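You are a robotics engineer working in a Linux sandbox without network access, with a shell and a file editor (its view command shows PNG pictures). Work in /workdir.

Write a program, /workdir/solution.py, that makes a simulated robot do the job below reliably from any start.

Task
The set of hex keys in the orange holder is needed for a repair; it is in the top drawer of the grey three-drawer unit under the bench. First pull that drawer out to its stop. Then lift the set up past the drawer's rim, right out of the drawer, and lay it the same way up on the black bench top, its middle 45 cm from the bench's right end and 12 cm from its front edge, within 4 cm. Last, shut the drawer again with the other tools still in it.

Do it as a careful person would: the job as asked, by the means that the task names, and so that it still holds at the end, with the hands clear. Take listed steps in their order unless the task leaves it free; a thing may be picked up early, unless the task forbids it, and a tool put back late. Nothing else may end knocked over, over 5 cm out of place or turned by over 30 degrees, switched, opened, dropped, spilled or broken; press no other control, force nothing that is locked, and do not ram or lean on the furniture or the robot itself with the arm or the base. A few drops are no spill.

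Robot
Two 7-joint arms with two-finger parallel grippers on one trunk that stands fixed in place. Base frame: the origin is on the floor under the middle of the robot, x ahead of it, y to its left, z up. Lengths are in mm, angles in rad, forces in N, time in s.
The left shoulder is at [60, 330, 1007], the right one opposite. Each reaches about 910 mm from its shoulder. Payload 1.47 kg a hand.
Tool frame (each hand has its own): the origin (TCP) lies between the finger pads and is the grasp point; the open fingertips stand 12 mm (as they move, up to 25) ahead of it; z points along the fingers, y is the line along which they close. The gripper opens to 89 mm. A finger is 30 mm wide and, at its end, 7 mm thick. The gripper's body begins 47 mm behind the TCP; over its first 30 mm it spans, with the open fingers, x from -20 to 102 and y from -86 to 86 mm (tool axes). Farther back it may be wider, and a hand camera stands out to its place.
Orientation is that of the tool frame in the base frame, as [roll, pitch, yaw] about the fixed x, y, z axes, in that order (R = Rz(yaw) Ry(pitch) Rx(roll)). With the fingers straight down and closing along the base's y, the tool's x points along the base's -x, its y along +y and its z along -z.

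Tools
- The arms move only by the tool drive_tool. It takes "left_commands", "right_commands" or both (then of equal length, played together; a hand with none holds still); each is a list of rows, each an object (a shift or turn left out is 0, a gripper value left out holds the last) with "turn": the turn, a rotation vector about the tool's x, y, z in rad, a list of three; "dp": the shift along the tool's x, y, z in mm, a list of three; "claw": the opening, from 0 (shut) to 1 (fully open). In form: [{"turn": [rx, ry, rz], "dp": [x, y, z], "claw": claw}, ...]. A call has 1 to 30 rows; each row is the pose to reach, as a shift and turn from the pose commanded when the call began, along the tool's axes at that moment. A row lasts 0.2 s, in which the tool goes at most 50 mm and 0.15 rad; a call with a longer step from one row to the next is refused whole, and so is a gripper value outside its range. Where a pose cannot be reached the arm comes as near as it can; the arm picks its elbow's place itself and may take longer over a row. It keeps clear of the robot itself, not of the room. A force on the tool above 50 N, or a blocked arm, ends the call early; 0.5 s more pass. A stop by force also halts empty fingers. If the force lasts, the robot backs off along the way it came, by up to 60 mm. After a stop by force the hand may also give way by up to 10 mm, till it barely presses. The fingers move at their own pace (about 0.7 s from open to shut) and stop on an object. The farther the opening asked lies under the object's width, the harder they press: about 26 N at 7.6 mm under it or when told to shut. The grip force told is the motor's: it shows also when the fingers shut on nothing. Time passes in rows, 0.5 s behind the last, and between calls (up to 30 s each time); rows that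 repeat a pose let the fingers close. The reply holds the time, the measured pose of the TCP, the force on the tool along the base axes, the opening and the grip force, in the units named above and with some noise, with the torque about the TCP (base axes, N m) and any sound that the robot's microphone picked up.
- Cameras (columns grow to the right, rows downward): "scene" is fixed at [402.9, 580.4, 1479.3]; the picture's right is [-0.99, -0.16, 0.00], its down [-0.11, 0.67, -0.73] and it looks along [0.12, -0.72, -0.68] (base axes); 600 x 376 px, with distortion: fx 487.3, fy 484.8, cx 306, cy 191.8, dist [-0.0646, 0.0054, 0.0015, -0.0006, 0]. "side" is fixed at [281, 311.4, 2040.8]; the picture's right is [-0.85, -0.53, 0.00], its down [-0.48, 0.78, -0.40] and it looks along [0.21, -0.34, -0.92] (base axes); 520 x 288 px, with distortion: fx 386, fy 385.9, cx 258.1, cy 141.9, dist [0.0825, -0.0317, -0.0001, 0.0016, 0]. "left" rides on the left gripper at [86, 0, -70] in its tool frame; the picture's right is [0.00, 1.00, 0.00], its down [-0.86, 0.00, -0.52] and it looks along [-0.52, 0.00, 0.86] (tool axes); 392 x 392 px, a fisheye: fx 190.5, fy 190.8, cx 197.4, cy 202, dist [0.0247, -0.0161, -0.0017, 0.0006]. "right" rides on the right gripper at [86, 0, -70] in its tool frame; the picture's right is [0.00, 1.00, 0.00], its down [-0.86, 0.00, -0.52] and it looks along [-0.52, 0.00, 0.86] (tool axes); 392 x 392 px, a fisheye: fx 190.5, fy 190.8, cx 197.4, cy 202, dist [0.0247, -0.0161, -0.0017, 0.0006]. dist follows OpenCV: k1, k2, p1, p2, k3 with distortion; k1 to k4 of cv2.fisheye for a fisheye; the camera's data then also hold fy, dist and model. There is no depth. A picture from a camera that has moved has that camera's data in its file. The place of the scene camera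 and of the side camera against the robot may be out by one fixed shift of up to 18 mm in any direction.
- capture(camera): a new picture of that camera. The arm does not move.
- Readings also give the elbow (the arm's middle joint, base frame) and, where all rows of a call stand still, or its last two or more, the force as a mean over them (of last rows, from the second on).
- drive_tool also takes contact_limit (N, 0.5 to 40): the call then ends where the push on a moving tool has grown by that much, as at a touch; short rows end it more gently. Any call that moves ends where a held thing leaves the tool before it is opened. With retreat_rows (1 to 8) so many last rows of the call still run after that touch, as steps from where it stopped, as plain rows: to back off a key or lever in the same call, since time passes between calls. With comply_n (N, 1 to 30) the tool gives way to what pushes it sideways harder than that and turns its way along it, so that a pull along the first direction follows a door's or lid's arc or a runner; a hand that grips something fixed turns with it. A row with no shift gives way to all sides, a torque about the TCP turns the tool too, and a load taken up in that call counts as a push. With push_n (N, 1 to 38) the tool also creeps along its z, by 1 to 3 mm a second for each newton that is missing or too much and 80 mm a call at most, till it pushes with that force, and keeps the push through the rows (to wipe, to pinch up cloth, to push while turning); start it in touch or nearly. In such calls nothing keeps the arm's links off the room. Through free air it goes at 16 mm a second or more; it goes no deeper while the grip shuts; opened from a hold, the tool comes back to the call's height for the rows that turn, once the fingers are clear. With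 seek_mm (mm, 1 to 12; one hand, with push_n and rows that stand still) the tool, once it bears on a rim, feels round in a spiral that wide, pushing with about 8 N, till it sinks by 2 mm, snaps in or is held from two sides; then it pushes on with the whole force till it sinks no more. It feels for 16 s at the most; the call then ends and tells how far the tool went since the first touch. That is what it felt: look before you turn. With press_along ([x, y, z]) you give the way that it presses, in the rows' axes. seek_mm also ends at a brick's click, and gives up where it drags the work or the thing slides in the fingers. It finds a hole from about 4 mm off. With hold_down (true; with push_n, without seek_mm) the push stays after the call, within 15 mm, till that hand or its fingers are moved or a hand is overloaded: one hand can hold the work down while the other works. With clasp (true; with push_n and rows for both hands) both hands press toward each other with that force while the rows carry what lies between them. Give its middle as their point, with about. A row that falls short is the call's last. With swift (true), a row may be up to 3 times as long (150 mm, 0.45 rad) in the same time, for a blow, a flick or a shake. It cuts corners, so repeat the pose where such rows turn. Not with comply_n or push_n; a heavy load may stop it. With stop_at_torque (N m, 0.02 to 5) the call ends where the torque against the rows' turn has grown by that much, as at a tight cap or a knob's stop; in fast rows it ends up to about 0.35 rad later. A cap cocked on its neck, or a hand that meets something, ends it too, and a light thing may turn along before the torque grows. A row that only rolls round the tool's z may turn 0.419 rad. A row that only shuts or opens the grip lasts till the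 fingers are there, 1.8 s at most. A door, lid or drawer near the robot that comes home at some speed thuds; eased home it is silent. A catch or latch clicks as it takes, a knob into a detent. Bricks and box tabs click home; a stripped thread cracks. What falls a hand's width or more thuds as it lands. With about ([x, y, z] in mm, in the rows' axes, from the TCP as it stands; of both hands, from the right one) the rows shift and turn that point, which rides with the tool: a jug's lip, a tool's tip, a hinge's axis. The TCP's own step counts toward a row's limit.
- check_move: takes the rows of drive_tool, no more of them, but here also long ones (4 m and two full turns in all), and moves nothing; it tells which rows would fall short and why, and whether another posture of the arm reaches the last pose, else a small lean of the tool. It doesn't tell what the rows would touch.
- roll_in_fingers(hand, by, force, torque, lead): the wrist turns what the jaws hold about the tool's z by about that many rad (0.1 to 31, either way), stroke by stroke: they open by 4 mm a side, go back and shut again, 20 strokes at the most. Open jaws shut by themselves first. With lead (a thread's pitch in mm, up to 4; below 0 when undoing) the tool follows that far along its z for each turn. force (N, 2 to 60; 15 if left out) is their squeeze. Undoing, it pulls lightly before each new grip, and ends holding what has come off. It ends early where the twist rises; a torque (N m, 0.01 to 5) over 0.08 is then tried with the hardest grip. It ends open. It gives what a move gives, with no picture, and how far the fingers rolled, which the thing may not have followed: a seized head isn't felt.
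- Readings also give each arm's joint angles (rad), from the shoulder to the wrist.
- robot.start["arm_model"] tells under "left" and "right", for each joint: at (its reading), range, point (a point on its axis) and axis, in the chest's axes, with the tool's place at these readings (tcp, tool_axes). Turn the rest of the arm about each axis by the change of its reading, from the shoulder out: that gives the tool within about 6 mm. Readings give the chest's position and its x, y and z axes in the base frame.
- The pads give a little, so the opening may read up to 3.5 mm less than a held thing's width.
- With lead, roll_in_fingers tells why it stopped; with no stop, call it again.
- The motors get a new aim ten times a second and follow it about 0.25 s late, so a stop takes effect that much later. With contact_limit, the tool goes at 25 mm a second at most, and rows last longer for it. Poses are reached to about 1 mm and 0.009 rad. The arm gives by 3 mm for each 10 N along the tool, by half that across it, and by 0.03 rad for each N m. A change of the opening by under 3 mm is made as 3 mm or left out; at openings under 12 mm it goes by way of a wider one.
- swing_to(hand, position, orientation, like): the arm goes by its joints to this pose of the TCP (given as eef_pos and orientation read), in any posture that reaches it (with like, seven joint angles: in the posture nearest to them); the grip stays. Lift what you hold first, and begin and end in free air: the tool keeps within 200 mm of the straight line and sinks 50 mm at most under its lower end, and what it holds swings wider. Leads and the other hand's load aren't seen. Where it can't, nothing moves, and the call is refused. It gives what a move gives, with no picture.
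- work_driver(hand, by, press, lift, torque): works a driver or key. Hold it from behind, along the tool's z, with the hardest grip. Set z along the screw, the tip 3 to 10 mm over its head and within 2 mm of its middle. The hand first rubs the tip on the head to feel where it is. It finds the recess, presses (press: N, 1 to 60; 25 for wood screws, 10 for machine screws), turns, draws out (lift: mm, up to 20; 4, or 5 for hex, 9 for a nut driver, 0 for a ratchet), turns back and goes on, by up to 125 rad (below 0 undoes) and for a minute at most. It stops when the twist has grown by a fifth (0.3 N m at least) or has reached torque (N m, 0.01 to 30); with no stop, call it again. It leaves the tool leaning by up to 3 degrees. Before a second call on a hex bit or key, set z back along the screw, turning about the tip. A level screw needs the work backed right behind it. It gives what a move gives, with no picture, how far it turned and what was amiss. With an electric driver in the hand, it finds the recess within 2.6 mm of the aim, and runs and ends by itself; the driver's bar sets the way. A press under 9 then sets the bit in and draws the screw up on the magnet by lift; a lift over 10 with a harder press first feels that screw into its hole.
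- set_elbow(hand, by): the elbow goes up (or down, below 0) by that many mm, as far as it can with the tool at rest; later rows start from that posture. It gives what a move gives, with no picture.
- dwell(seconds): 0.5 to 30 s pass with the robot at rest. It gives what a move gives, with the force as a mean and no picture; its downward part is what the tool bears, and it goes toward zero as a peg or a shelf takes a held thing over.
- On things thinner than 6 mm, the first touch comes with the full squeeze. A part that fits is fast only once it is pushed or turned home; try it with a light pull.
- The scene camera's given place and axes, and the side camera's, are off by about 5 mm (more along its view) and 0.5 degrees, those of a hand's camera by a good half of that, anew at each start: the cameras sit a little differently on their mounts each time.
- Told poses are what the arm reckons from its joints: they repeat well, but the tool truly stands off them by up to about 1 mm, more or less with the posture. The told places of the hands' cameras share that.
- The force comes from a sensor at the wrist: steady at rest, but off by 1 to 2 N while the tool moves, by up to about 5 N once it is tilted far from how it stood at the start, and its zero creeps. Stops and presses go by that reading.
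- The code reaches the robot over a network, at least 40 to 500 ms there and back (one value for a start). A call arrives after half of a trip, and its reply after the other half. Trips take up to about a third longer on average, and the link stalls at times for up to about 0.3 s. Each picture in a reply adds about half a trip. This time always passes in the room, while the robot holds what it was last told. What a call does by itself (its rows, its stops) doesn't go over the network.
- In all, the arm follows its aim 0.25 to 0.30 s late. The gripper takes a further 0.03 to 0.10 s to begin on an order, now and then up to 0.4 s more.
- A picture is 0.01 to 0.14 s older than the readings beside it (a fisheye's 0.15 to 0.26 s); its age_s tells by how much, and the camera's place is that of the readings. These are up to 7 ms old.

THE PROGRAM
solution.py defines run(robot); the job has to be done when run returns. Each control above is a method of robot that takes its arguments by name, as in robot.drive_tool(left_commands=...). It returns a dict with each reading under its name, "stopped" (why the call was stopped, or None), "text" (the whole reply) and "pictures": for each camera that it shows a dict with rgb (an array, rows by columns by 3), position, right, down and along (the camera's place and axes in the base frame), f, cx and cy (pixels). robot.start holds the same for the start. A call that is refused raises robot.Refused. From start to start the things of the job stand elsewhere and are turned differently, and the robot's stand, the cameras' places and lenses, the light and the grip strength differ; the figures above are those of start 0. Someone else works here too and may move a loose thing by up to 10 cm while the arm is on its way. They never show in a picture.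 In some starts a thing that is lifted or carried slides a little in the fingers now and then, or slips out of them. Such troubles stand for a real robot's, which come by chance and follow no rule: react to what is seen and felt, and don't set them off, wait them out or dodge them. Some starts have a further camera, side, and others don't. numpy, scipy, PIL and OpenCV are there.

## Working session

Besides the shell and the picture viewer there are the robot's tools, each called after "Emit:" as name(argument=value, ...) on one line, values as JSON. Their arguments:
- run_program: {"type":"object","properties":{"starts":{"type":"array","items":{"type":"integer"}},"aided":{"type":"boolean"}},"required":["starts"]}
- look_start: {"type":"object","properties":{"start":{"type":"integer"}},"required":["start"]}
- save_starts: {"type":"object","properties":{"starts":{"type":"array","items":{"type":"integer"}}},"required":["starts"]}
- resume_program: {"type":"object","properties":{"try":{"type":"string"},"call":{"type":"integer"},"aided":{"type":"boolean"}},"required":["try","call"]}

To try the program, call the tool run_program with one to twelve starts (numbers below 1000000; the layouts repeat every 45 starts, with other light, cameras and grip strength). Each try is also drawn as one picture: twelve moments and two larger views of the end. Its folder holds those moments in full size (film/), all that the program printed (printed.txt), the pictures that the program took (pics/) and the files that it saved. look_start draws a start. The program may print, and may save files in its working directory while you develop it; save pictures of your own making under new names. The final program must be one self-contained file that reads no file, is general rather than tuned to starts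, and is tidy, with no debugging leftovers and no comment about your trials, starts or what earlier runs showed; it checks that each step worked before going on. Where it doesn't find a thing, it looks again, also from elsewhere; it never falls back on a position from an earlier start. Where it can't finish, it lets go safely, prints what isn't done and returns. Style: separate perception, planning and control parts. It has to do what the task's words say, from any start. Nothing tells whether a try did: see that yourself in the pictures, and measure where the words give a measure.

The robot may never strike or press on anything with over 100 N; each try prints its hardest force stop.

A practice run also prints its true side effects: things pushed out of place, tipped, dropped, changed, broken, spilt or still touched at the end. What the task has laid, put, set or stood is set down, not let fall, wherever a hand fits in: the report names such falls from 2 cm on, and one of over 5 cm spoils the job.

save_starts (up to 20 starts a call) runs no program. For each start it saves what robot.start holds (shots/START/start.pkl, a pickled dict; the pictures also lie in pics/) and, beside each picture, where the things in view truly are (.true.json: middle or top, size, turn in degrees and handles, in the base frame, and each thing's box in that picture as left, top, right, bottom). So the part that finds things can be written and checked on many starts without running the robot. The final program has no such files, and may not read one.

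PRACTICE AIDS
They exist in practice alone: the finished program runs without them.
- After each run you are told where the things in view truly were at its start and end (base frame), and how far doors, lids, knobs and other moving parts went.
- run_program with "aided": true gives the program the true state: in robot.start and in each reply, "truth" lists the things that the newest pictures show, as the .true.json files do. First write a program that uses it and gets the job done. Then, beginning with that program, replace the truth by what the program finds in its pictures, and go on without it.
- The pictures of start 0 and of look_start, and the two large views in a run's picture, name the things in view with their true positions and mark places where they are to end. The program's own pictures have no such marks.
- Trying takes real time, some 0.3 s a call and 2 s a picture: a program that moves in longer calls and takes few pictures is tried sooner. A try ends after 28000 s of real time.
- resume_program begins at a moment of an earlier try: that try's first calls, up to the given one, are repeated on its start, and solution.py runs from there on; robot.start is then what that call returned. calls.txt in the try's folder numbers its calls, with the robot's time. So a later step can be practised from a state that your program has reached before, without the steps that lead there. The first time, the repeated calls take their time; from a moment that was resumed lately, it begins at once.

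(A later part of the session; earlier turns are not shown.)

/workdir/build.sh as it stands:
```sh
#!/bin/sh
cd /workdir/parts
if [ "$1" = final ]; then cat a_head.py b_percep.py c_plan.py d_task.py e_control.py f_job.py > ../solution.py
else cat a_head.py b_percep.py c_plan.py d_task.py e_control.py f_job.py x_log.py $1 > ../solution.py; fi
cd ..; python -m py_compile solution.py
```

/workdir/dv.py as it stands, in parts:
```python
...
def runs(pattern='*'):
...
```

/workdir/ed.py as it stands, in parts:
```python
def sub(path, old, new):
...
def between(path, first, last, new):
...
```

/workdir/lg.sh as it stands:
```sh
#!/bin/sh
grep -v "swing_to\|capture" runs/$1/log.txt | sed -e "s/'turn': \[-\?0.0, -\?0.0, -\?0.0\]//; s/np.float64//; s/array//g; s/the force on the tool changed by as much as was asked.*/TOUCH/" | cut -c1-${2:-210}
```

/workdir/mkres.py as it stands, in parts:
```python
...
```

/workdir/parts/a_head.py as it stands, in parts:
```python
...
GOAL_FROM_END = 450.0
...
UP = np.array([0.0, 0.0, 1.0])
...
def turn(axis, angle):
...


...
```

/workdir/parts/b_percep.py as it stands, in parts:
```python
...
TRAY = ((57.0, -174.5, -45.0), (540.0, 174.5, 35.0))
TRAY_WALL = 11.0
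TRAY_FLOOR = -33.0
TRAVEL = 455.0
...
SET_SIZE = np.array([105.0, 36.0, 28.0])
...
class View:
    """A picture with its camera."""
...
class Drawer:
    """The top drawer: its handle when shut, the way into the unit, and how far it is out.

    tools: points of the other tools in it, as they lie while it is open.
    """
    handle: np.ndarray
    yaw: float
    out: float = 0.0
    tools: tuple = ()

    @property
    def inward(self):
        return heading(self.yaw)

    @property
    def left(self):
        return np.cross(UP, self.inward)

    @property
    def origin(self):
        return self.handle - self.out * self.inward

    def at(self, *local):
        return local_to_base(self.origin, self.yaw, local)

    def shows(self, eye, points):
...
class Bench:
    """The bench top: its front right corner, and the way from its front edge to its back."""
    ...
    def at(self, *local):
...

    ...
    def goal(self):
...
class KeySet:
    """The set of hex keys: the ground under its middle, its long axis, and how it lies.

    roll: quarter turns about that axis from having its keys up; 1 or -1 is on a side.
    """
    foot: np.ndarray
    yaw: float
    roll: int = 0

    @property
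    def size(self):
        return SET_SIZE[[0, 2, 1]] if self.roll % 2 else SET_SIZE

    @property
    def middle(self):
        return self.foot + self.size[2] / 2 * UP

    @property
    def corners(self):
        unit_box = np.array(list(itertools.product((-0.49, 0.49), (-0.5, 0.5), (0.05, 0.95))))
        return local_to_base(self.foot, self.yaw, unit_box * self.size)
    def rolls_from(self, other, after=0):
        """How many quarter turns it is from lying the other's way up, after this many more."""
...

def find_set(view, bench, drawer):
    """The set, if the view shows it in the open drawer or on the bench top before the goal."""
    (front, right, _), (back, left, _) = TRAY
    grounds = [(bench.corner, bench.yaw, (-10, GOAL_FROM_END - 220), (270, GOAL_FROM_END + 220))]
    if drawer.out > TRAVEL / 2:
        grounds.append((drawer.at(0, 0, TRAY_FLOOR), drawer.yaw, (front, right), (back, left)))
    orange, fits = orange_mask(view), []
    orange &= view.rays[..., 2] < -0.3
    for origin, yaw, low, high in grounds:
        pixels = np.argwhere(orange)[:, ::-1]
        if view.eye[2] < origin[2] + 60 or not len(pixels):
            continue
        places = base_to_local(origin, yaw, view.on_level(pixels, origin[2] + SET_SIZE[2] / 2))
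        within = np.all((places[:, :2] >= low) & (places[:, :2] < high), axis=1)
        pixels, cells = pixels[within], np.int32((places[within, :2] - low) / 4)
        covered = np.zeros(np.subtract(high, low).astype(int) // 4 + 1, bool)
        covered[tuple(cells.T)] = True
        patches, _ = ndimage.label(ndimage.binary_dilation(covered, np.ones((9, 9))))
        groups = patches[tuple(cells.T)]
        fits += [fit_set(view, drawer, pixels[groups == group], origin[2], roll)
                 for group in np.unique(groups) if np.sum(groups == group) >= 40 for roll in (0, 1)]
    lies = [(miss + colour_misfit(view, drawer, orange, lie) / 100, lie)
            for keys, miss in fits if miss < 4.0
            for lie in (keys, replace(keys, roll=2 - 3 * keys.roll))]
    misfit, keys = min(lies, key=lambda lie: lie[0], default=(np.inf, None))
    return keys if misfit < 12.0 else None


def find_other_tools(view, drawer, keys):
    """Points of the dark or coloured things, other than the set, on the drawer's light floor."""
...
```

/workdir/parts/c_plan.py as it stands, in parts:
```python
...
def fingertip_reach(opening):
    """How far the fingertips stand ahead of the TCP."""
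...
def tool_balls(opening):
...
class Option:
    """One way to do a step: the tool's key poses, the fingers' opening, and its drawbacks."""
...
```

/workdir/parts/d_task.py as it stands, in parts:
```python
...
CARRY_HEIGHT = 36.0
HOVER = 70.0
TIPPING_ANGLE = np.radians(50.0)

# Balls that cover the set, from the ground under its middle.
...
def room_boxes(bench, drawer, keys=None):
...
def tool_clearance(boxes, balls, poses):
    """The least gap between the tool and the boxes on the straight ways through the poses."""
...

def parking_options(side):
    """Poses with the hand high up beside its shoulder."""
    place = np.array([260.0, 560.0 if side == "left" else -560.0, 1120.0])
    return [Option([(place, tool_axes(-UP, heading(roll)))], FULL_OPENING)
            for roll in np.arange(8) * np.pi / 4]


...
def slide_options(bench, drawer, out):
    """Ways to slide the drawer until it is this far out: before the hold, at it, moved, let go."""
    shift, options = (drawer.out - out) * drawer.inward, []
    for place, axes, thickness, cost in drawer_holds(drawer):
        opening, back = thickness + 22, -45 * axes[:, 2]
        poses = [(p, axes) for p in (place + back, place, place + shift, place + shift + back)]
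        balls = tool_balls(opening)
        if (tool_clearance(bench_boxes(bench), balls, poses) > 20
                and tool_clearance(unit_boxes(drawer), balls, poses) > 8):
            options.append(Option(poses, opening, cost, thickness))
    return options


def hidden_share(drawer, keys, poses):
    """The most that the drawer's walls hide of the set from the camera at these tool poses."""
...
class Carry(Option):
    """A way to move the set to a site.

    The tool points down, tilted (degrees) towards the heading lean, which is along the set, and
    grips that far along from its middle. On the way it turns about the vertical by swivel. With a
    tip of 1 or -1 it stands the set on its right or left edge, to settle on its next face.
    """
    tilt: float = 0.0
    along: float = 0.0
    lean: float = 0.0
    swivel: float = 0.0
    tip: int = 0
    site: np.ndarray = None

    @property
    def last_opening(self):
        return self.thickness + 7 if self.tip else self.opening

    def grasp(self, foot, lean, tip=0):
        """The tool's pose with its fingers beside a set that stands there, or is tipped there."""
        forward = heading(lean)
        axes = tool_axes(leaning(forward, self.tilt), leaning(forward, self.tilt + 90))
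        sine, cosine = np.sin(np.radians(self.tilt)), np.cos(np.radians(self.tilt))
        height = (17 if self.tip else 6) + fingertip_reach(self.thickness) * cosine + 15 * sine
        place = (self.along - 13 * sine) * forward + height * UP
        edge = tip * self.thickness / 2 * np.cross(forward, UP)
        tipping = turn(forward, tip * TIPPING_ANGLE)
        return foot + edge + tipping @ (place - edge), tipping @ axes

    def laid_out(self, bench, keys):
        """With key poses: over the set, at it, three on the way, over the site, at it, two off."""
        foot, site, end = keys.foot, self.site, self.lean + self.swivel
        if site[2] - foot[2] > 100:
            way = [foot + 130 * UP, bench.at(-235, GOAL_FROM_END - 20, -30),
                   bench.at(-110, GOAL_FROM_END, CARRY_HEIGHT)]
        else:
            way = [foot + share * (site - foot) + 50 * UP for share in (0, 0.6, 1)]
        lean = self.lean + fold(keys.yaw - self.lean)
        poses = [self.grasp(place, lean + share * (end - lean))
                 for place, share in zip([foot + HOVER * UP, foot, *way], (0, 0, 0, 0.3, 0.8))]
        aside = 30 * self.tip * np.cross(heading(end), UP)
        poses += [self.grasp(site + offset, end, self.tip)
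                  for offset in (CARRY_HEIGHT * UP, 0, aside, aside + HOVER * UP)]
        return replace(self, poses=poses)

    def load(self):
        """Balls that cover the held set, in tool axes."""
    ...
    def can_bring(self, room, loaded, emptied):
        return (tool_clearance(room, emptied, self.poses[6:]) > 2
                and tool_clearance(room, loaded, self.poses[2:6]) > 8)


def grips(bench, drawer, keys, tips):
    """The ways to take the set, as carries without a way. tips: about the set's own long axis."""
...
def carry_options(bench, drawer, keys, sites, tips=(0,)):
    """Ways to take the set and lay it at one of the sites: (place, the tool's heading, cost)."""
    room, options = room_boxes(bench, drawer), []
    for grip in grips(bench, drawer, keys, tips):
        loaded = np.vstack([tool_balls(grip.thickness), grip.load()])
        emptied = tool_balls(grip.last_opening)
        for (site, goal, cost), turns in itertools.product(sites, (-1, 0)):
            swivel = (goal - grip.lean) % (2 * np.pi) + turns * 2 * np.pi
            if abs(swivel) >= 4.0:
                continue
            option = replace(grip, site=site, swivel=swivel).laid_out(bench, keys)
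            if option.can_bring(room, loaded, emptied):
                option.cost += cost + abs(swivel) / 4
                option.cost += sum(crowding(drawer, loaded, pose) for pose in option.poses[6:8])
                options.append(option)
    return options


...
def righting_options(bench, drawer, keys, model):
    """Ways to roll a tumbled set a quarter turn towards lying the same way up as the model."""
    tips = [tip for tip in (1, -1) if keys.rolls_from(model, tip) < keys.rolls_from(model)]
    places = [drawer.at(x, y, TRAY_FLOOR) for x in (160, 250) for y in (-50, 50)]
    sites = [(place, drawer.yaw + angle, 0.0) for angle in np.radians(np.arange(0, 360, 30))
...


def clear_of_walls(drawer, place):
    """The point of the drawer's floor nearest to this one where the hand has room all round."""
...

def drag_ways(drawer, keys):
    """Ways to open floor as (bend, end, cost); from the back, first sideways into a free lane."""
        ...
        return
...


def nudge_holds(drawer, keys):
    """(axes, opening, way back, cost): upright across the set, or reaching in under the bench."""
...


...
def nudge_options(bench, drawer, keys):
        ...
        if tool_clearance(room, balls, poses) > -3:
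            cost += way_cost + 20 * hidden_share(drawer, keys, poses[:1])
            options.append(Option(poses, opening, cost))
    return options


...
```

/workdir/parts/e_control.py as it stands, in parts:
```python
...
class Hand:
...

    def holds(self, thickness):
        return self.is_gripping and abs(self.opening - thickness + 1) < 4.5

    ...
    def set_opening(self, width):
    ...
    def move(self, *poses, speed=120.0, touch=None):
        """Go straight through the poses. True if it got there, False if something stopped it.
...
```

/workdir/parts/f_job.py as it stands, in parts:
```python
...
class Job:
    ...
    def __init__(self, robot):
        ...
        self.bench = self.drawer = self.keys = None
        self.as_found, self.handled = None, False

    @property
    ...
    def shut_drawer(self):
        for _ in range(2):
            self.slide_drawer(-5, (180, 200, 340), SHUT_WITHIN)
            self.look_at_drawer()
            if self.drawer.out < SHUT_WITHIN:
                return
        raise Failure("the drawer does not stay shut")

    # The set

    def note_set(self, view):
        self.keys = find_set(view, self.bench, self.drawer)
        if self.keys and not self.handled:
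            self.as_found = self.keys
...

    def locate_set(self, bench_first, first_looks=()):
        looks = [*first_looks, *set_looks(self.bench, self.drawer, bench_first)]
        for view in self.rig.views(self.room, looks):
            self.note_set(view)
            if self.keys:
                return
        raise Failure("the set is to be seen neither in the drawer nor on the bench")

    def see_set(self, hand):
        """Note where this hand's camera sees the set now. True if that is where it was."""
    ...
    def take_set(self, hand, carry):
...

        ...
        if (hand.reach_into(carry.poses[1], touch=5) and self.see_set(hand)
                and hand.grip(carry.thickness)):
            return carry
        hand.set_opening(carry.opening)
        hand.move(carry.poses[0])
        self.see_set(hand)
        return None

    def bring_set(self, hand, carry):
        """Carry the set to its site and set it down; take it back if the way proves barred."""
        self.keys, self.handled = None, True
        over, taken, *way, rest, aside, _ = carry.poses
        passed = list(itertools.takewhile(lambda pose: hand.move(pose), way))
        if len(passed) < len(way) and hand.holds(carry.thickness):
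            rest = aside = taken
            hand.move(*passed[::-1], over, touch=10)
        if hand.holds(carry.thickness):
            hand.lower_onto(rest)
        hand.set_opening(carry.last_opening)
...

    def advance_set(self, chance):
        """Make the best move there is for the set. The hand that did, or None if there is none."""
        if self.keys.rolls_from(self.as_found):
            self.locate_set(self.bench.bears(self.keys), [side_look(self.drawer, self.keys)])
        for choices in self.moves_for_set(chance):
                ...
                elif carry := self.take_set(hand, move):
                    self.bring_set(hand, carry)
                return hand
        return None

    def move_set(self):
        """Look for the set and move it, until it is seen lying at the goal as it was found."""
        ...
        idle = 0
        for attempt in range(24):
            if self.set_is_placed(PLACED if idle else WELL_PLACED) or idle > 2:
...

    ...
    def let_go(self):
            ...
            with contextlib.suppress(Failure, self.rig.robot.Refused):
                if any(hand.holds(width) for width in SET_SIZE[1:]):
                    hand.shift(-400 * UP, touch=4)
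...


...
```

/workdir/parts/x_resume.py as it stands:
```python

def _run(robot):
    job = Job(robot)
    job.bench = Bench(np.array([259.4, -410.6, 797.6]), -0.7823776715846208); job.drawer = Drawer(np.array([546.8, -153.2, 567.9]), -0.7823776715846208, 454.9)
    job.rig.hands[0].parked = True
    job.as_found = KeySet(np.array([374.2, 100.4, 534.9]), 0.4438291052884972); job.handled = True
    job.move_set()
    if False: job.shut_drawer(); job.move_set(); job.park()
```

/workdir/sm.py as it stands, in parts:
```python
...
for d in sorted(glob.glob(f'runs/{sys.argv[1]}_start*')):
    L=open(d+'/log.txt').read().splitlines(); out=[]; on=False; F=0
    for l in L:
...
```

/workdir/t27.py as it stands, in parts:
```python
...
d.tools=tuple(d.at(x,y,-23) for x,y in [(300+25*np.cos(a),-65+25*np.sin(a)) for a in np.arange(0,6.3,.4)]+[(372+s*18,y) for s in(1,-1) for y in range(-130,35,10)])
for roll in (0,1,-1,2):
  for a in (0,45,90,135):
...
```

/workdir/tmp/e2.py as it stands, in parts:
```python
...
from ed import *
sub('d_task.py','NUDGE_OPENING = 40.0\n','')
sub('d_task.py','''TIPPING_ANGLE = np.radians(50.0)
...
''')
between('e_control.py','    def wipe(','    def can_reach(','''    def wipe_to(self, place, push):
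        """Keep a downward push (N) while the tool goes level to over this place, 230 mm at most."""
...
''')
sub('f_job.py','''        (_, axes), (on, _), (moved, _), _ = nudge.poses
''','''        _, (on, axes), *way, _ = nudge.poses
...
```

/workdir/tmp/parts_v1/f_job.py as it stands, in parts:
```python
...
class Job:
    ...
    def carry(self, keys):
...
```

View /workdir/tmp/v.png

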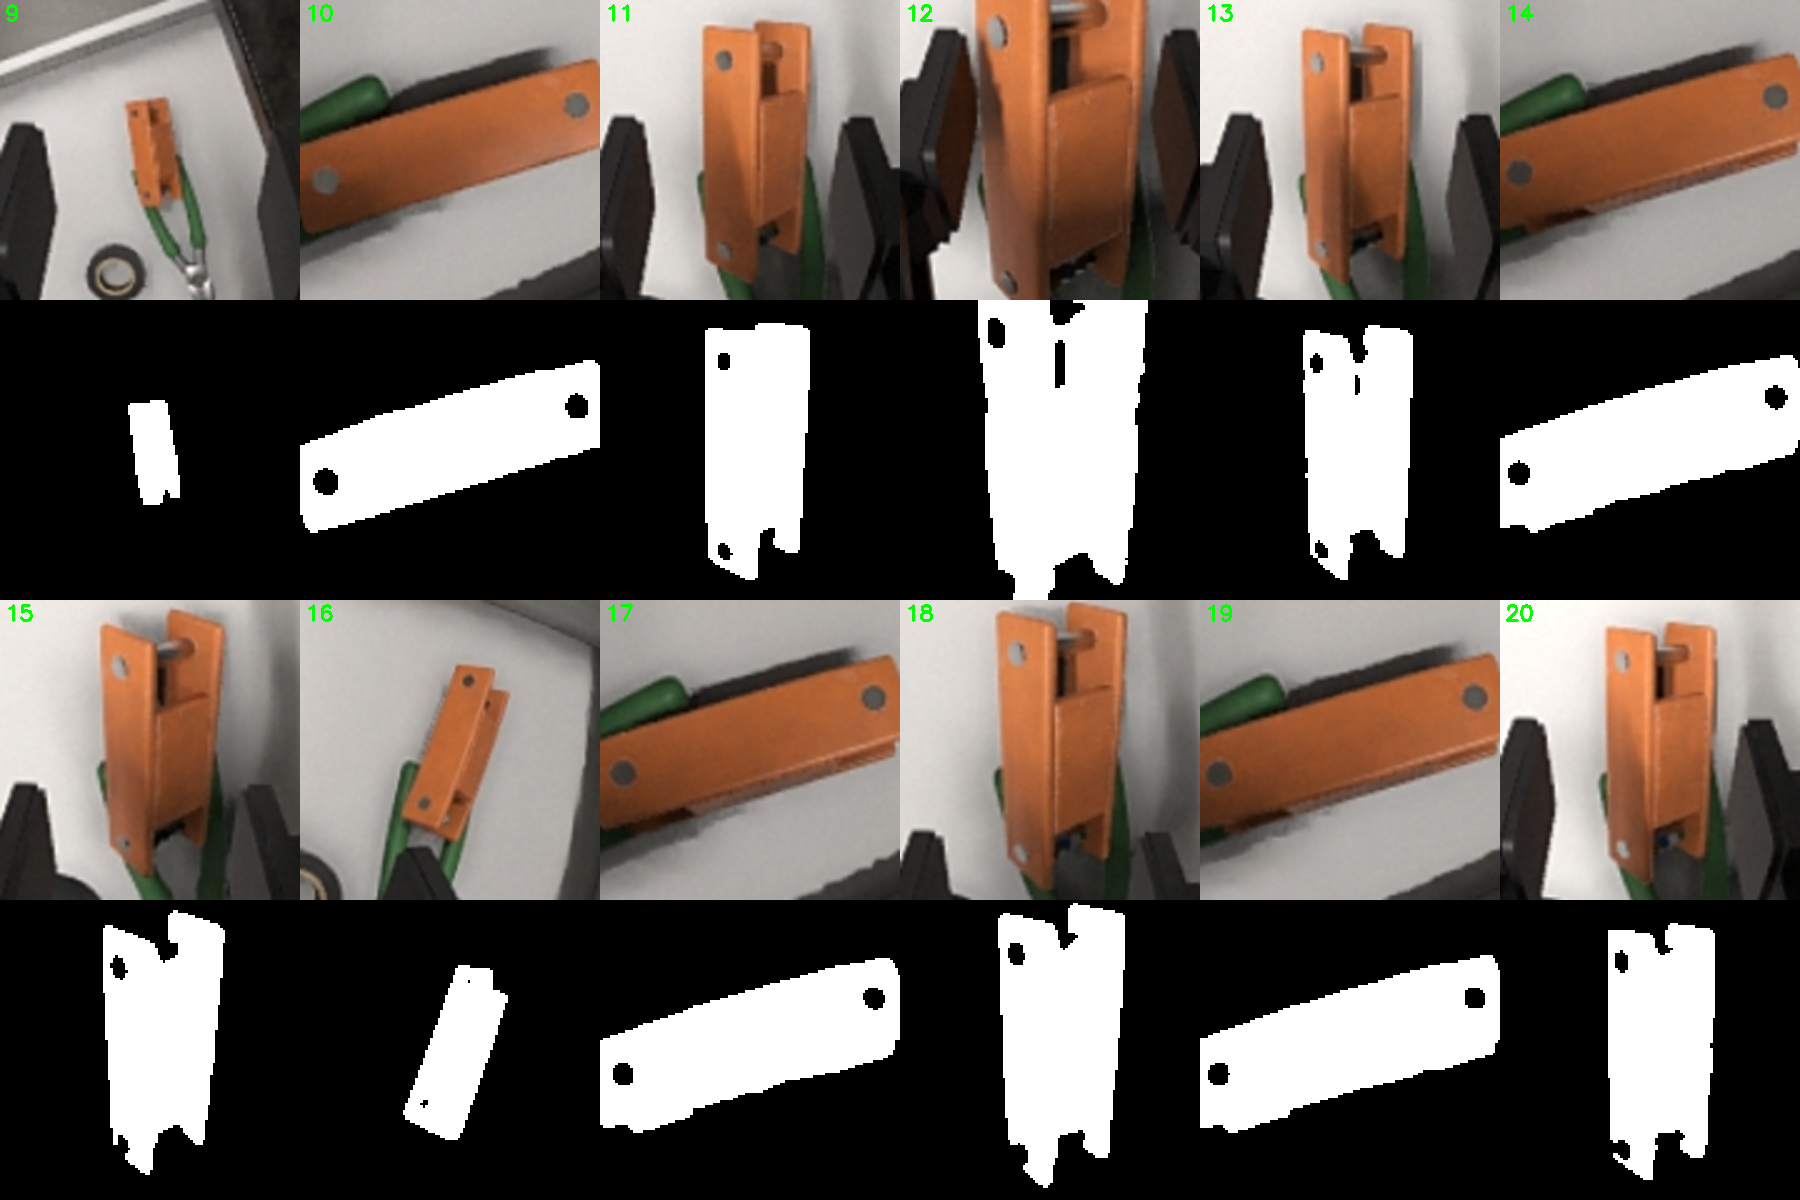

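```bash
cd /workdir && cp parts/* parts_v2/ && cat > tmp/e3.py <<'E'
import sys; sys.path.insert(0,'/workdir')
from ed import *
# perception
sub('b_percep.py','''    roll: quarter turns about that axis from having its keys up; 1 or -1 is on a side.
    """
    foot: np.ndarray
    yaw: float
    roll: int = 0

    @property
    def size(self):
        return SET_SIZE[[0, 2, 1]] if self.roll % 2 else SET_SIZE
''','''    roll: quarter turns about that axis from having its keys up; 1 or -1 is on a side, and a half
    stands for any lie that is not flat.
    """
    foot: np.ndarray
    yaw: float
    roll: float = 0

    @property
    def size(self):
        return np.abs(turn([1, 0, 0], self.roll * np.pi / 2)) @ SET_SIZE
''')
between('b_percep.py','def find_set(','    orange, fits =','''def find_set(view, bench, drawer, propped=False):
    """The set, if the view shows it in the open drawer or on the bench top before the goal.

    propped: take it to rest on another thing in the drawer, so that it fits only roughly.
    """
    (front, right, _), (back, left, _) = TRAY
    grounds, slack = [], 3.0 if propped else 1.0
    if not propped:
        grounds.append((bench.at(0, GOAL_FROM_END, 0), bench.yaw, (-10, -220), (270, 220)))
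    if drawer.out > TRAVEL / 2:
        grounds.append((drawer.at(0, 0, TRAY_FLOOR), drawer.yaw, (front, right), (back, left)))
''')
sub('b_percep.py','if miss < 4.0\n','if miss < 4.0 * slack\n')
sub('b_percep.py','''    return keys if misfit < 12.0 else None
''','''    if misfit >= 12.0 * slack:
        return None
    return replace(keys, roll=0.5) if propped else keys
''')
# planning
sub('d_task.py','''def parking_options(''','''def free_lane(drawer):
    """How far left of the drawer's middle the widest strip between its walls and tools runs."""
    wall = TRAY[1][1] - TRAY_WALL
    taken = np.sort([-wall, wall, *((tool - drawer.origin) @ drawer.left for tool in drawer.tools)])
    widest = np.argmax(np.diff(taken))
    return np.clip(taken[widest:widest + 2].mean(), -100, 100)


def parking_options(''')
sub('d_task.py','''    tip of 1 or -1 it stands the set on its right or left edge, to settle on its next face.
''','''    tip of 1 or -1 it stands the set on its right or left edge, to settle on its next face. Up to
    the bench it goes along a lane, which is that far from the bench's right end.
''')
sub('d_task.py','''    tip: int = 0
''','''    tip: int = 0
    lane: float = GOAL_FROM_END
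''')
sub('d_task.py','''        height = (17 if self.tip else 6) + fingertip_reach(self.thickness) * cosine + 15 * sine
''','''        spare = 17 if self.tip or self.thickness > SET_SIZE[1] + 1 else 6
        height = spare + fingertip_reach(self.thickness) * cosine + 15 * sine
''')
sub('d_task.py','''            way = [foot + 130 * UP, bench.at(-235, GOAL_FROM_END - 20, -30),
                   bench.at(-110, GOAL_FROM_END, CARRY_HEIGHT)]
''','''            way = [foot + 130 * UP, bench.at(-235, self.lane - 10, -30),
                   bench.at(-110, self.lane, CARRY_HEIGHT)]
''')
sub('d_task.py','''    room, options = room_boxes(bench, drawer), []
    for grip in grips(''','''    room, options = room_boxes(bench, drawer), []
    lane = (drawer.origin - bench.corner) @ drawer.left + free_lane(drawer)
    for grip in grips(''')
sub('d_task.py','replace(grip, site=site, swivel=swivel)','replace(grip, site=site, swivel=swivel, lane=lane)')
sub('d_task.py','''    """Ways to roll a tumbled set a quarter turn towards lying the same way up as the model."""
    tips = [tip for tip in (1, -1) if keys.rolls_from(model, tip) < keys.rolls_from(model)]
''','''    """Ways to lay a propped set flat, or to roll a flat one a quarter turn towards the model."""
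    tips = [tip for tip in (1, -1) if keys.rolls_from(model, tip) < keys.rolls_from(model)] or [0]
''')
between('d_task.py','def drag_ways(','def nudge_holds(','''def drag_way(drawer, keys):
    """The bend and the end of the set's way to open floor; from the back, along the free lane."""
    end = clear_of_walls(drawer, keys.foot)
    depth = max((keys.foot - end) @ drawer.inward, 0)
    if depth > 25:
        end = end + (free_lane(drawer) - (end - drawer.origin) @ drawer.left) * drawer.left
    return end + depth * drawer.inward, end


''')
between('d_task.py','''    room, options = room_boxes(bench, drawer), []
    for (bend, end, way_cost)''','        balls = tool_balls(opening)\n        top','''    room, (bend, end), options = room_boxes(bench, drawer), drag_way(drawer, keys), []
    if np.linalg.norm(end - keys.foot) < 12:
        return []
    for axes, opening, back, cost in nudge_holds(drawer, keys):
''')
sub('d_task.py','''            cost += way_cost + 20 * hidden_share(drawer, keys, poses[:1])
            options.append(Option(poses, opening, cost))
''','''            hidden = hidden_share(drawer, keys, poses[:1])
            options.append(Option(poses, opening, cost + 20 * hidden))
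''')
# control
sub('e_control.py','''    def holds(self, thickness):''','''    @property
    def holds_set(self):
        return self.is_gripping and self.opening > SET_SIZE.min() - 5

    def holds(self, thickness):''')
# job
sub('f_job.py','''        self.as_found, self.handled = None, False
''','''        self.as_found, self.handled, self.doubts = None, False, 0
''')
between('f_job.py','    def note_set(','        if self.keys and not self.handled','''    @property
    def seems_propped(self):
        """Where a set that was moved keeps giving doubts, it is by turns taken not to lie flat."""
        return self.handled and self.doubts % 4 >= 2

    def note_set(self, view):
        self.keys = find_set(view, self.bench, self.drawer, self.seems_propped)
''')
sub('f_job.py','''        for view in self.rig.views(self.room, looks):
            self.note_set(view)
            if self.keys:
                return
''','''        for _ in range(2):
            for view in self.rig.views(self.room, looks):
                self.note_set(view)
                if self.keys:
                    return
            self.doubts += 2
''')
sub('f_job.py','''                and hand.grip(carry.thickness)):
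            return carry
        hand.set_opening(carry.opening)
        hand.move(carry.poses[0])
        self.see_set(hand)
''','''                and (hand.grip(carry.thickness) or self.seems_propped and hand.holds_set)):
            return carry
        hand.set_opening(carry.opening)
        hand.move(carry.poses[0])
''')
sub('f_job.py','self.keys, self.handled = None, True','self.keys, self.handled, self.doubts = None, True, 0')
sub('f_job.py','len(way) and hand.holds(carry.thickness):','len(way) and hand.holds_set:')
sub('f_job.py','''        if hand.holds(carry.thickness):
            hand.lower_onto''','''        if hand.holds_set:
            hand.lower_onto''')
sub('f_job.py','''        if self.keys.rolls_from(self.as_found):
            self.locate_set''','''        if self.keys.rolls_from(self.as_found) >= 1:
            self.locate_set''')
sub('f_job.py','''                    self.bring_set(hand, carry)
                return hand''','''                    self.bring_set(hand, carry)
                else:
                    self.doubts += 1
                    self.see_set(hand)
                return hand''')
sub('f_job.py','if any(hand.holds(width) for width in SET_SIZE[1:]):','if hand.holds_set:')
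E
python tmp/e3.py; sed -i 's/roll=(-?\\d)/roll=(-?[\\d.]+)/' sm.py
cat > t30.py <<'E'
import sys,pickle,glob
for f in ('a_head','b_percep','c_plan','d_task'): exec(open(f'parts/{f}.py').read())
out=[]
for d in sorted(glob.glob('runs/02[13]_start*'))+sorted(glob.glob('runs/013_start*')):
    views,calls=pickle.load(open(d+'/views.pkl','rb'))
    for name,idx,a in calls:
        if name!='find_set': continue
        v=View(views[idx[0]]['picture'],views[idx[0]]['balls']); b=Bench(**a[0]); dr=Drawer(**a[1]); k=find_set(v,b,dr)
        if k:
            dr.tools=find_other_tools(v,dr,k); out.append(f"{d[14:]}:{free_lane(dr):.0f}/{(dr.origin-b.corner)@dr.left:.0f}"); break
print(*out)
views,calls=pickle.load(open('runs/023_start50/views.pkl','rb'))
for name,idx,a in [c for c in calls if c[0]=='find_set'][3:16]:
    v=View(views[idx[0]]['picture'],views[idx[0]]['balls']); k=find_set(v,Bench(**a[0]),Drawer(**a[1]),True); print(idx,k and (k.foot.round(),round(np.degrees(k.yaw))),end='; ')
E
python t30.py
```

```text
46:94/381 48:100/376 49:94/379 53:95/386 55:64/376 57:94/380 60:95/385 62:94/376 65:94/380 68:100/376 45:94/380 47:100/378 50:94/381 54:95/378 56:94/380 58:64/382 61:94/378 63:94/379 20:100/377 21:94/379 22:94/377 24:94/376 25:95/380 26:60/381 27:100/378 28:94/379 29:94/379 31:94/380 51:94/378 52:94/380
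[9] (array([604., -72., 540.]), 79); [10] (array([597., -72., 540.]), 79); [11] (array([604., -71., 540.]), 79); [12] (array([605., -78., 540.]), 79); [13] (array([605., -74., 540.]), 79); [14] (array([596., -72., 540.]), 79); [15] (array([605., -75., 540.]), 77); [16] (array([606., -71., 540.]), 82); [17] (array([595., -72., 540.]), 78); [18] (array([606., -73., 540.]), 80); [19] (array([596., -72., 540.]), 78); [20] (array([605., -74., 540.]), 79); [21] (array([595., -71., 540.]), 79); 
```

```bash
cd /workdir && python mkres.py 023_start50 >/dev/null && ./build.sh x_resume.py
```

```text
(no output)
```

Emit:
resume_program(try="023_start50", call=69, aided=true)

```text
start 50: the program ran to its end; ended at 1004 s after 563 calls; force stops 0; side effects: none; picture: runs/024_start50/film.png
truly, at the start (base frame, mm): top drawer unit drawer middle [931.0, -120.0, 554.0], slid to 0.0 (shut 0.0, open 455.0); right bench end top [820.0, -250.0, 800.0], turned -90.0 degrees
truly, at the end (base frame, mm): top drawer unit drawer middle [476.0, -120.0, 554.0], slid to 454.9 (shut 0.0, open 455.0); hex key set middle [791.0, -50.0, 814.0], turned 0.0 degrees; right bench end top [820.0, -250.0, 800.0], turned -90.0 degrees; rechargeable battery middle [966.0, -100.0, 811.0], turned -90.0 degrees; charge button middle [990.0, 0.0, 825.0], slid to -0.0 (shut 0.0, open 2.0); rechargeable battery middle [988.0, -100.0, 811.0], turned -90.0 degrees; grey battery tray middle [1000.0, -100.0, 807.0], turned 0.0 degrees; alkaline battery middle [1010.0, -100.0, 811.0], turned -90.0 degrees; right charger contact middle [1018.0, 6.0, 834.0], slid to -0.0 (shut 0.0, open 3.0); left charger contact middle [1018.0, 34.0, 834.0], slid to -0.0 (shut 0.0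, open 3.0); battery charger middle [1020.0, 20.0, 819.0], turned -90.0 degrees; alkaline battery middle [1032.0, -100.0, 811.0], turned -90.0 degrees; ink pad middle [1020.0, -215.0, 808.0], turned -90.0 degrees; repair ticket middle [770.0, -330.0, 800.0], turned -85.0 degrees; cooling fan rotor middle [1010.0, 160.0, 810.0], turned to -0.0 degrees (shut 0.0, open 360.0); small cooling fan middle [1010.0, 160.0, 809.0], turned -90.0 degrees
truly, parts that move: top drawer unit drawer slides from 0 (shut) to 455 (open) mm: 0 at the start, 0 to 455 on the way, 454.9 at the end; kitchen scale tare button slides from 0 (shut) to 2 (open) mm: -0 at the start, -0 to -0 on the way, -0 at the end; cooling fan rotor turns from 0 (shut) to 360 (open) degrees: -0 at the start, -0 to -0 on the way, -0 at the end; middle drawer unit drawer slides from 0 (shut) to 455 (open) mm: 0 at the start, 0 to 0 on the way, 0 at the end; ultrasonic start button slides from 0 (shut) to 2 (open) mm: -0 at the start, -0 to -0 on the way, -0 at the end; charge button slides from 0 (shut) to 2 (open) mm: -0 at the start, -0 to -0 on the way, -0 at the end; right charger contact slides from 0 (shut) to 3 (open) mm: -0 at the start, -0 to -0 on the way, -0 at the end; left charger contact slides from 0 (shut) to 3 (open) mm: -0 at the start, -0 to -0 on the way, -0 at the end
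ls ls ts ls ts ts bs ls ts bs ls ts bs ls ts bs ls ts bs ls ts bs ls ts bs ls ts bs ls ts bs ls ts bs ls ts bs ls ts bs ls ts bs ls ts bs ls ts bs ls ts bs ls ts bs ls ts bs ts bs ls ts bs
```

```bash
cd /workdir && sed -i 's/out=\[\]; on=False/out=[]; on=len(sys.argv)>2/' sm.py && python sm.py 024 all; ./lg.sh 024_start50 190 | grep -v "check_move\|find_set\|locate_set\|take_set" | awk '/bring_set/{n++} n>=2 && n<=4' | cut -c1-175 | head -48
```

```text
024_start50 F5 1/132z560 1/132z560 take 1/132z560 x/151z558 2/151z558 1/151z558 take 2/151z558 0.5/151z558 take 0.5/151z558 0.5/151z558 CARRY 2/180 2/180 take 2/180 2/180 ROLL 2/180 2/180 take 2/180 2/180 ROLL SLIP 2/180 2/180 take 2/180 2/180 ROLL 2/180 2/180 take 2/180 2/180 ROLL 2/180 2/180 take 2/180 2/180 ROLL 2/180 2/180 take 2/180 2/180 ROLL SLIP 2/180 2/180 take 2/180 2/180 ROLL 2/180 2/180 take 2/180 2/180 ROLL SLIP 2/180 2/180 take 2/180 2/180 ROLL 2/180 2/180 take 2/180 2/180 ROLL 2/180 2/180 take 2/180 2/180 ROLL SLIP 2/180 2/180 take 2/180 2/180 ROLL SLIP 2/180 2/180 take 2/180 2/180 ROLL 2/180 2/180 take 2/180 2/180 ROLL SLIP 2/180 2/180 take 2/180 2/180 ROLL SLIP 2/180 2/180 take 2/180 2/180 ROLL SLIP 1/90 1/90 take 1/90 1/90 ROLL 0/0 take 0/0 0/0 CARRY SLIP x/0 0/0 take 0/0 0/0 CARRY 0/0
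== bring_set tilt 0 along 0 tip 1 swivel 29 cost 0.2 site [ 393.6 -168.9  540.2] out 455.5
76 226.5 drive_tool right 3 {'dp': [-0.22, -0.07, -49.56], 'turn': [-0.0, 0.0, 0.01]}  p [482.0, -66.2, 631.5] F [0.0, 0.3, -1.4] T [-0.03, 0.02, 0.01] o 36.0 24.9  
77 227.9 drive_tool right 4 {'dp': [-25.9, -76.83, -0.12], 'turn': [0.0, -0.0, -0.16]}  p [429.4, -127.3, 631.4] F [0.2, 0.3, -1.1] T [-0.05, 0.03, 0.01] o 36.0 24.9  
78 229.1 drive_tool right 3 {'dp': [-9.54, -54.06, -0.01], 'turn': [-0.0, 0.0, -0.26]}  p [394.1, -168.4, 631.2] F [0.3, 0.3, -2.2] T [-0.04, 0.04, 0.0] o 36.0 25.0  
79 231.5 drive_tool right 9 {'dp': [3.71, 37.14, 14.72], 'turn': [0.87, -0.04, -0.09]}  p [412.6, -136.1, 616.3] F [1.4, 2.0, -1.2] T [-0.06, 0.03, -0.13] o 36.0 24.4  
80 232.9 drive_tool right 1 {'dp': [0.01, 16.71, 13.99], } 4 p [412.8, -136.2, 595.0] F [1.3, 2.3, -1.0] T [-0.09, 0.02, -0.11] o 36.0 24.9  
81 235.7 drive_tool right 22 {'dp': [0.15, 26.6, 21.96], } 4 p [413.2, -135.9, 582.1] F [1.1, 2.3, 0.1] T [-0.14, 0.0, -0.11] o 36.0 24.7 stopped in row 11 (right hand): TOUCH
82 236.7 drive_tool right 1 {'claw': 0.48}  p [413.3, -135.9, 582.1] F [1.3, 2.3, 0.7] T [-0.14, 0.04, -0.1] o 42.5 0.0  
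83 239.3 drive_tool right 10 {'dp': [-0.14, 19.17, -23.08], } 6 p [427.3, -110.5, 581.8] F [1.7, 2.1, 0.8] T [-0.12, 0.08, -0.16] o 42.5 0.1  
84 240.5 drive_tool right 3 {'dp': [0.14, -53.93, -44.62], }  p [427.7, -111.0, 651.6] F [1.5, 2.1, 0.5] T [-0.14, 0.08, -0.13] o 42.5 0.1  
85 241.5 drive_tool right 1 {'claw': 0.61}  p [427.0, -110.7, 651.9] F [1.3, 2.4, 0.7] T [-0.14, 0.07, -0.09] o 53.5 0.1  
90 246.7 drive_tool right 1 {'claw': 1.0}  p [425.8, -158.8, 622.8] F [0.3, 1.4, 0.3] T [-0.14, 0.04, 0.06] o 88.3 0.0  
93 255.9 drive_tool right 1 {'claw': 0.61}  p [425.8, -158.8, 622.8] F [0.3, 1.4, 0.3] T [-0.14, 0.05, 0.06] o 53.5 0.2  
98 259.8 drive_tool right 1 {'dp': [3.72, -5.48, 0.03], }  p [393.3, -168.8, 652.0] F [0.3, 0.2, 0.1] T [-0.03, 0.06, 0.0] o 53.5 0.1  
99 263.2 drive_tool right 3 {'dp': [-0.07, -0.33, 70.54], } 5 p [393.3, -169.8, 581.1] F [0.3, 0.0, 0.3] T [0.0, 0.05, 0.01] o 53.5 0.0  
102 266.2 drive_tool right 5 {'claw': 0.0}  p [393.4, -169.6, 581.5] F [0.3, 0.5, 0.6] T [-0.05, 0.02, 0.01] o 36.0 25.3  
== bring_set tilt 0 along 0 tip 1 swivel -1 cost 0.3 site [ 393.6 -168.9  540.2] out 455.5
103 267.4 drive_tool right 3 {'dp': [0.51, 0.4, -49.96], }  p [393.0, -169.8, 631.6] F [0.2, 0.1, 0.2] T [-0.02, 0.03, 0.01] o 0.0 18.4 stopped in row 3 (right hand): the held
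104 268.6 drive_tool right 1 {'claw': 0.48}  p [393.1, -169.4, 631.3] F [0.1, 0.4, 0.3] T [-0.06, 0.03, 0.02] o 42.7 0.0  
105 271.4 drive_tool right 11 {'dp': [-0.26, 30.0, -0.14], } 6 p [408.1, -143.7, 631.2] F [0.3, 0.4, 0.2] T [-0.06, 0.05, 0.01] o 42.7 0.1  
106 272.6 drive_tool right 3 {'dp': [-0.35, -0.32, -70.0], }  p [407.9, -144.2, 701.9] F [0.2, 0.0, 0.2] T [-0.01, 0.03, 0.01] o 42.7 0.1  
107 273.6 drive_tool right 1 {'claw': 0.61}  p [408.2, -144.0, 702.0] F [0.1, 0.2, 0.3] T [-0.03, 0.03, 0.0] o 54.0 0.1  
111 277.6 drive_tool right 1 {'claw': 1.0}  p [429.3, -149.1, 623.6] F [0.3, 1.2, 0.4] T [-0.14, 0.05, 0.05] o 88.8 0.1  
114 287.6 drive_tool right 1 {'claw': 0.61}  p [429.4, -149.1, 623.6] F [0.4, 1.1, 0.5] T [-0.13, 0.05, 0.04] o 54.0 0.1  
119 291.3 drive_tool right 1 {'dp': [4.32, -4.92, 0.24], 'turn': [0.0, -0.0, 0.01]}  p [400.8, -156.0, 651.1] F [0.2, 0.2, 0.1] T [-0.02, 0.04, 0.0] o 54.0 0.1  
120 294.7 drive_tool right 3 {'dp': [-0.19, -0.81, 69.64], } 5 p [401.0, -158.3, 581.9] F [0.1, 0.1, 0.2] T [-0.01, 0.04, 0.0] o 54.0 0.0  
123 298.1 drive_tool right 5 {'claw': 0.0}  p [400.8, -157.9, 582.1] F [0.4, 0.2, 0.6] T [-0.02, 0.04, 0.03] o 36.0 24.8  
== bring_set tilt 0 along 0 tip 1 swivel -3 cost 0.4 site [ 393.6 -168.9  540.2] out 455.5
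124 299.3 drive_tool right 3 {'dp': [0.72, 0.67, -49.37], 'turn': [-0.01, 0.0, -0.0]}  p [399.5, -156.7, 630.9] F [0.0, -0.2, -2.0] T [0.01, 0.04, 0.0] o 36.0 24.9  
125 300.1 drive_tool right 1 {'dp': [-0.59, -7.93, -0.59], 'turn': [0.0, 0.0, 0.01]}  p [396.8, -164.2, 631.3] F [0.0, 0.4, -1.6] T [-0.05, 0.02, 0.0] o 36.0 24.9  
126 301.0 drive_tool right 1 {'dp': [0.61, -5.66, -0.16], 'turn': [0.0, -0.01, 0.03]}  p [394.1, -168.5, 632.3] F [0.2, 0.2, -1.7] T [-0.03, 0.05, 0.01] o 36.0 24.6  
127 303.4 drive_tool right 9 {'dp': [-0.25, 37.37, 15.93], 'turn': [0.88, 0.01, 0.01]}  p [412.5, -136.0, 616.0] F [1.4, 2.4, -1.4] T [-0.12, 0.06, -0.11] o 36.0 25.3  
128 304.9 drive_tool right 1 {'dp': [-0.13, 16.57, 13.69], } 4 p [412.6, -136.3, 594.3] F [1.6, 2.0, -1.3] T [-0.08, 0.08, -0.14] o 36.0 24.9  
129 308.0 drive_tool right 22 {'dp': [0.13, 26.11, 21.45], } 4 p [413.2, -135.5, 579.7] F [1.1, 1.9, 0.9] T [-0.13, 0.11, -0.1] o 36.0 25.0 stopped in row 12 (right hand): TOU
130 308.9 drive_tool right 1 {'claw': 0.48}  p [413.1, -135.5, 579.7] F [1.4, 1.9, 0.9] T [-0.08, 0.06, -0.13] o 42.5 0.0  
131 311.6 drive_tool right 10 {'dp': [0.07, 19.35, -22.92], } 6 p [428.0, -110.1, 580.0] F [1.2, 1.9, 0.5] T [-0.12, 0.07, -0.11] o 42.5 0.1  
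132 312.8 drive_tool right 3 {'dp': [0.28, -53.48, -45.16], }  p [427.1, -109.8, 649.7] F [1.4, 1.8, 0.7] T [-0.1, 0.08, -0.15] o 42.5 0.0  
133 313.8 drive_tool right 1 {'claw': 0.61}  p [427.5, -109.9, 649.3] F [1.6, 2.0, 0.6] T [-0.12, 0.1, -0.15] o 54.5 0.0  
138 318.9 drive_tool right 1 {'claw': 1.0}  p [426.3, -158.4, 623.0] F [0.3, 1.3, 0.2] T [-0.14, 0.06, 0.05] o 88.3 0.1  
141 328.9 drive_tool right 1 {'claw': 0.61}  p [426.2, -158.3, 623.0] F [0.4, 1.3, 0.2] T [-0.15, 0.07, 0.06] o 53.5 0.0  
146 332.7 drive_tool right 1 {'dp': [3.92, -4.59, -0.08], }  p [394.2, -168.0, 651.4] F [0.3, 0.1, 0.2] T [-0.02, 0.06, 0.0] o 53.5 0.1  
147 336.1 drive_tool right 3 {'dp': [-0.06, 0.08, 69.94], } 5 p [394.1, -168.0, 581.9] F [0.2, 0.1, 0.1] T [-0.01, 0.04, 0.01] o 53.5 0.1  
150 339.3 drive_tool right 5 {'claw': 0.0}  p [394.0, -168.2, 582.1] F [0.2, -0.2, 0.3] T [0.0, 0.04, 0.03] o 36.0 25.3  
```

```bash
cd /workdir && cat > tmp/e4.py <<'E'
import sys; sys.path.insert(0,'/workdir')
from ed import *
sub('d_task.py','TIPPING_ANGLE = np.radians(50.0)\n','''
# How far to tip the set: past its balance, from a narrow face and from a wide one.
TIPPING_ANGLES = np.radians([50.0, 61.0])
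''')
sub('d_task.py','''        tipping = turn(forward, tip * TIPPING_ANGLE)
''','''        tipping = turn(forward, tip * np.interp(self.thickness, SET_SIZE[:0:-1], TIPPING_ANGLES))
''')
sub('d_task.py','tool_clearance(room, emptied, self.poses[6:]) > 2','tool_clearance(room, emptied, self.poses[6:]) > (-3 if self.tip else 2)')
sub('f_job.py','range(24)','range(30)')
E
python tmp/e4.py; sed -i 's/for roll in (0,1,-1,2)/for roll in (0,2)/' t27.py; export OMP_NUM_THREADS=1 OPENBLAS_NUM_THREADS=1; ( (python t27.py 5; python t27.py 23) > tmp/a.txt 2>&1 & (python t27.py 8; python t27.py 15) > tmp/b.txt 2>&1; wait); cat tmp/a.txt tmp/b.txt | cut -c1-125; grep -n "bring_set" runs/024_start50/log.txt | head -3; ./lg.sh 024_start50 100 | awk '/bring_set/{n++} n==1' | tail -12
```

```text
0 0 295 right cost 1.7/0.5 tilt 20 along 0 tip 0 swivel 25 [553.  70. 230.] z [ 0.31  0.14 -0.94] 5.3s
0 45 340 right cost 1.8/0.5 tilt 20 along 0 tip 0 swivel -20 [553.  70. 230.] z [ 0.31  0.14 -0.94] 5.7s
0 90 482 right cost 1.5/0.7 tilt 20 along 0 tip 0 swivel -65 [553.  70. 230.] z [ 0.31  0.14 -0.94] 6.6s
0 135 114 right cost 3.3/0.8 tilt 20 along 0 tip 0 swivel 95 [553.  70. 230.] z [ 0.22  0.26 -0.94] 4.1s
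2 0 12 left cost 4.4/0.7 tilt 20 along 0 tip -1 swivel -60 [160. -50. -33.] z [-0.54 -0.71 -0.46] 5.2s
2 45 20 left cost 3.8/0.7 tilt 20 along 0 tip -1 swivel 75 [160. -50. -33.] z [-0.54 -0.71 -0.46] 6.6s
2 90 18 left cost 3.7/0.5 tilt 20 along 0 tip -1 swivel 30 [160. -50. -33.] z [-0.54 -0.71 -0.46] 6.5s
2 135 23 left cost 3.9/0.5 tilt 20 along 0 tip -1 swivel -15 [160. -50. -33.] z [-0.54 -0.71 -0.46] 6.1s
0 0 22 left cost 4.8/3.4 tilt 35 along -22 tip 0 swivel -25 [541.  69. 230.] z [ 0.52 -0.24 -0.82] 2.7s
0 45 17 left cost 4.4/2.3 tilt 45 along -22 tip 0 swivel -70 [553.  70. 230.] z [ 0.64 -0.3  -0.71] 2.8s
0 90 35 right cost 4.9/2.5 tilt 55 along -22 tip 0 swivel -65 [553.  70. 230.] z [ 0.74  0.35 -0.57] 3.3s
0 135 none 1.8s
2 0 none 4.9s
2 45 none 5.8s
2 90 none 5.8s
2 135 none 5.4s
0 0 350 left cost 1.1/0.3 tilt 0 along 0 tip 0 swivel 75 [553.  70. 230.] z [ 0.  0. -1.] 6.1s
0 45 703 left cost 0.8/0.1 tilt 0 along 0 tip 0 swivel 30 [553.  70. 230.] z [ 0.  0. -1.] 8.8s
0 90 621 left cost 0.8/0.1 tilt 0 along 0 tip 0 swivel -15 [553.  70. 230.] z [ 0.  0. -1.] 8.4s
0 135 158 left cost 1.2/0.3 tilt 0 along 0 tip 0 swivel -60 [553.  70. 230.] z [ 0.  0. -1.] 5.7s
2 0 3 left cost 4.8/0.7 tilt 20 along 0 tip -1 swivel -60 [160. -50. -33.] z [-0.54 -0.71 -0.46] 5.1s
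2 45 1 left cost 5.0/0.7 tilt 20 along 0 tip -1 swivel 75 [160. -50. -33.] z [-0.54 -0.71 -0.46] 6.1s
2 90 3 left cost 4.5/0.5 tilt 20 along 0 tip -1 swivel 30 [160. -50. -33.] z [-0.54 -0.71 -0.46] 6.4s
2 135 2 left cost 6.1/0.5 tilt 20 along 0 tip -1 swivel -15 [160. -50. -33.] z [-0.54 -0.71 -0.46] 5.8s
0 0 483 right cost 1.1/0.5 tilt 0 along 0 tip 0 swivel -105 [553.  70. 230.] z [ 0.  0. -1.] 6.3s
0 45 439 right cost 1.2/0.1 tilt 0 along 0 tip 0 swivel 30 [553.  70. 230.] z [ 0.  0. -1.] 7.7s
0 90 571 right cost 0.9/0.1 tilt 0 along 0 tip 0 swivel -15 [553.  70. 230.] z [ 0.  0. -1.] 7.3s
0 135 348 right cost 1.0/0.3 tilt 0 along 0 tip 0 swivel -60 [553.  70. 230.] z [ 0.  0. -1.] 5.3s
2 0 5 left cost 4.1/0.7 tilt 20 along 0 tip -1 swivel -60 [160. -50. -33.] z [-0.54 -0.71 -0.46] 5.1s
2 45 17 left cost 3.8/0.7 tilt 20 along 0 tip -1 swivel 75 [160. -50. -33.] z [-0.54 -0.71 -0.46] 6.6s
2 90 12 left cost 3.6/0.5 tilt 20 along 0 tip -1 swivel 30 [160. -50. -33.] z [-0.54 -0.71 -0.46] 6.7s
2 135 12 left cost 3.7/0.5 tilt 20 along 0 tip -1 swivel -15 [160. -50. -33.] z [-0.54 -0.71 -0.46] 6.3s
57:== bring_set tilt 45 along 0 tip 0 swivel 39 cost 1.1 site [483.8 -69.1 540.2] out 455.5
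85:== bring_set tilt 0 along 0 tip 1 swivel 29 cost 0.2 site [ 393.6 -168.9  540.2] out 455.5
115:== bring_set tilt 0 along 0 tip 1 swivel -1 cost 0.3 site [ 393.6 -168.9  540.2] out 455.5
  >> find_set [10] KeySet(foot=([484. , -69.1, 540.2]), yaw=(2.1124849122323446), roll=2) {'centre':
== locate_set out 455.5
63 205.1 drive_tool right 1 {'claw': 1.0}  p [510.1, -77.3, 624.8] F [-0.1, 0.8, 0.2] T [-0.07, 0.01
  >> find_set [11] KeySet(foot=([488.4, -66.2, 540.2]), yaw=(2.1068035351239938), roll=2) {'centre':
66 214.9 drive_tool right 1 {'claw': 0.61}  p [510.1, -77.3, 624.7] F [-0.2, 0.9, 0.2] T [-0.1, 0.0,
68 check_move right every row is in reach
== take_set tilt 0 along 0 tip 1 swivel 29 cost 0.2 site [ 393.6 -168.9  540.2] out 455.5
  >> find_set [12] KeySet(foot=([482.2, -65.6, 540.2]), yaw=(2.1092526649699055), roll=2) {'centre':
71 218.7 drive_tool right 1 {'dp': [4.03, -5.26, -0.26], }  p [481.7, -65.9, 651.4] F [0.0, 0.2, 0.5
72 222.0 drive_tool right 3 {'dp': [0.04, 0.63, 69.94], } 5 p [482.2, -65.7, 581.7] F [0.1, 0.0, 0.4
  >> find_set [13] KeySet(foot=([482. , -66.4, 540.2]), yaw=(2.098264707950529), roll=2) {'centre': 
75 225.3 drive_tool right 5 {'claw': 0.0}  p [482.2, -65.5, 581.9] F [0.2, 0.7, 0.4] T [-0.07, 0.0, 
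```

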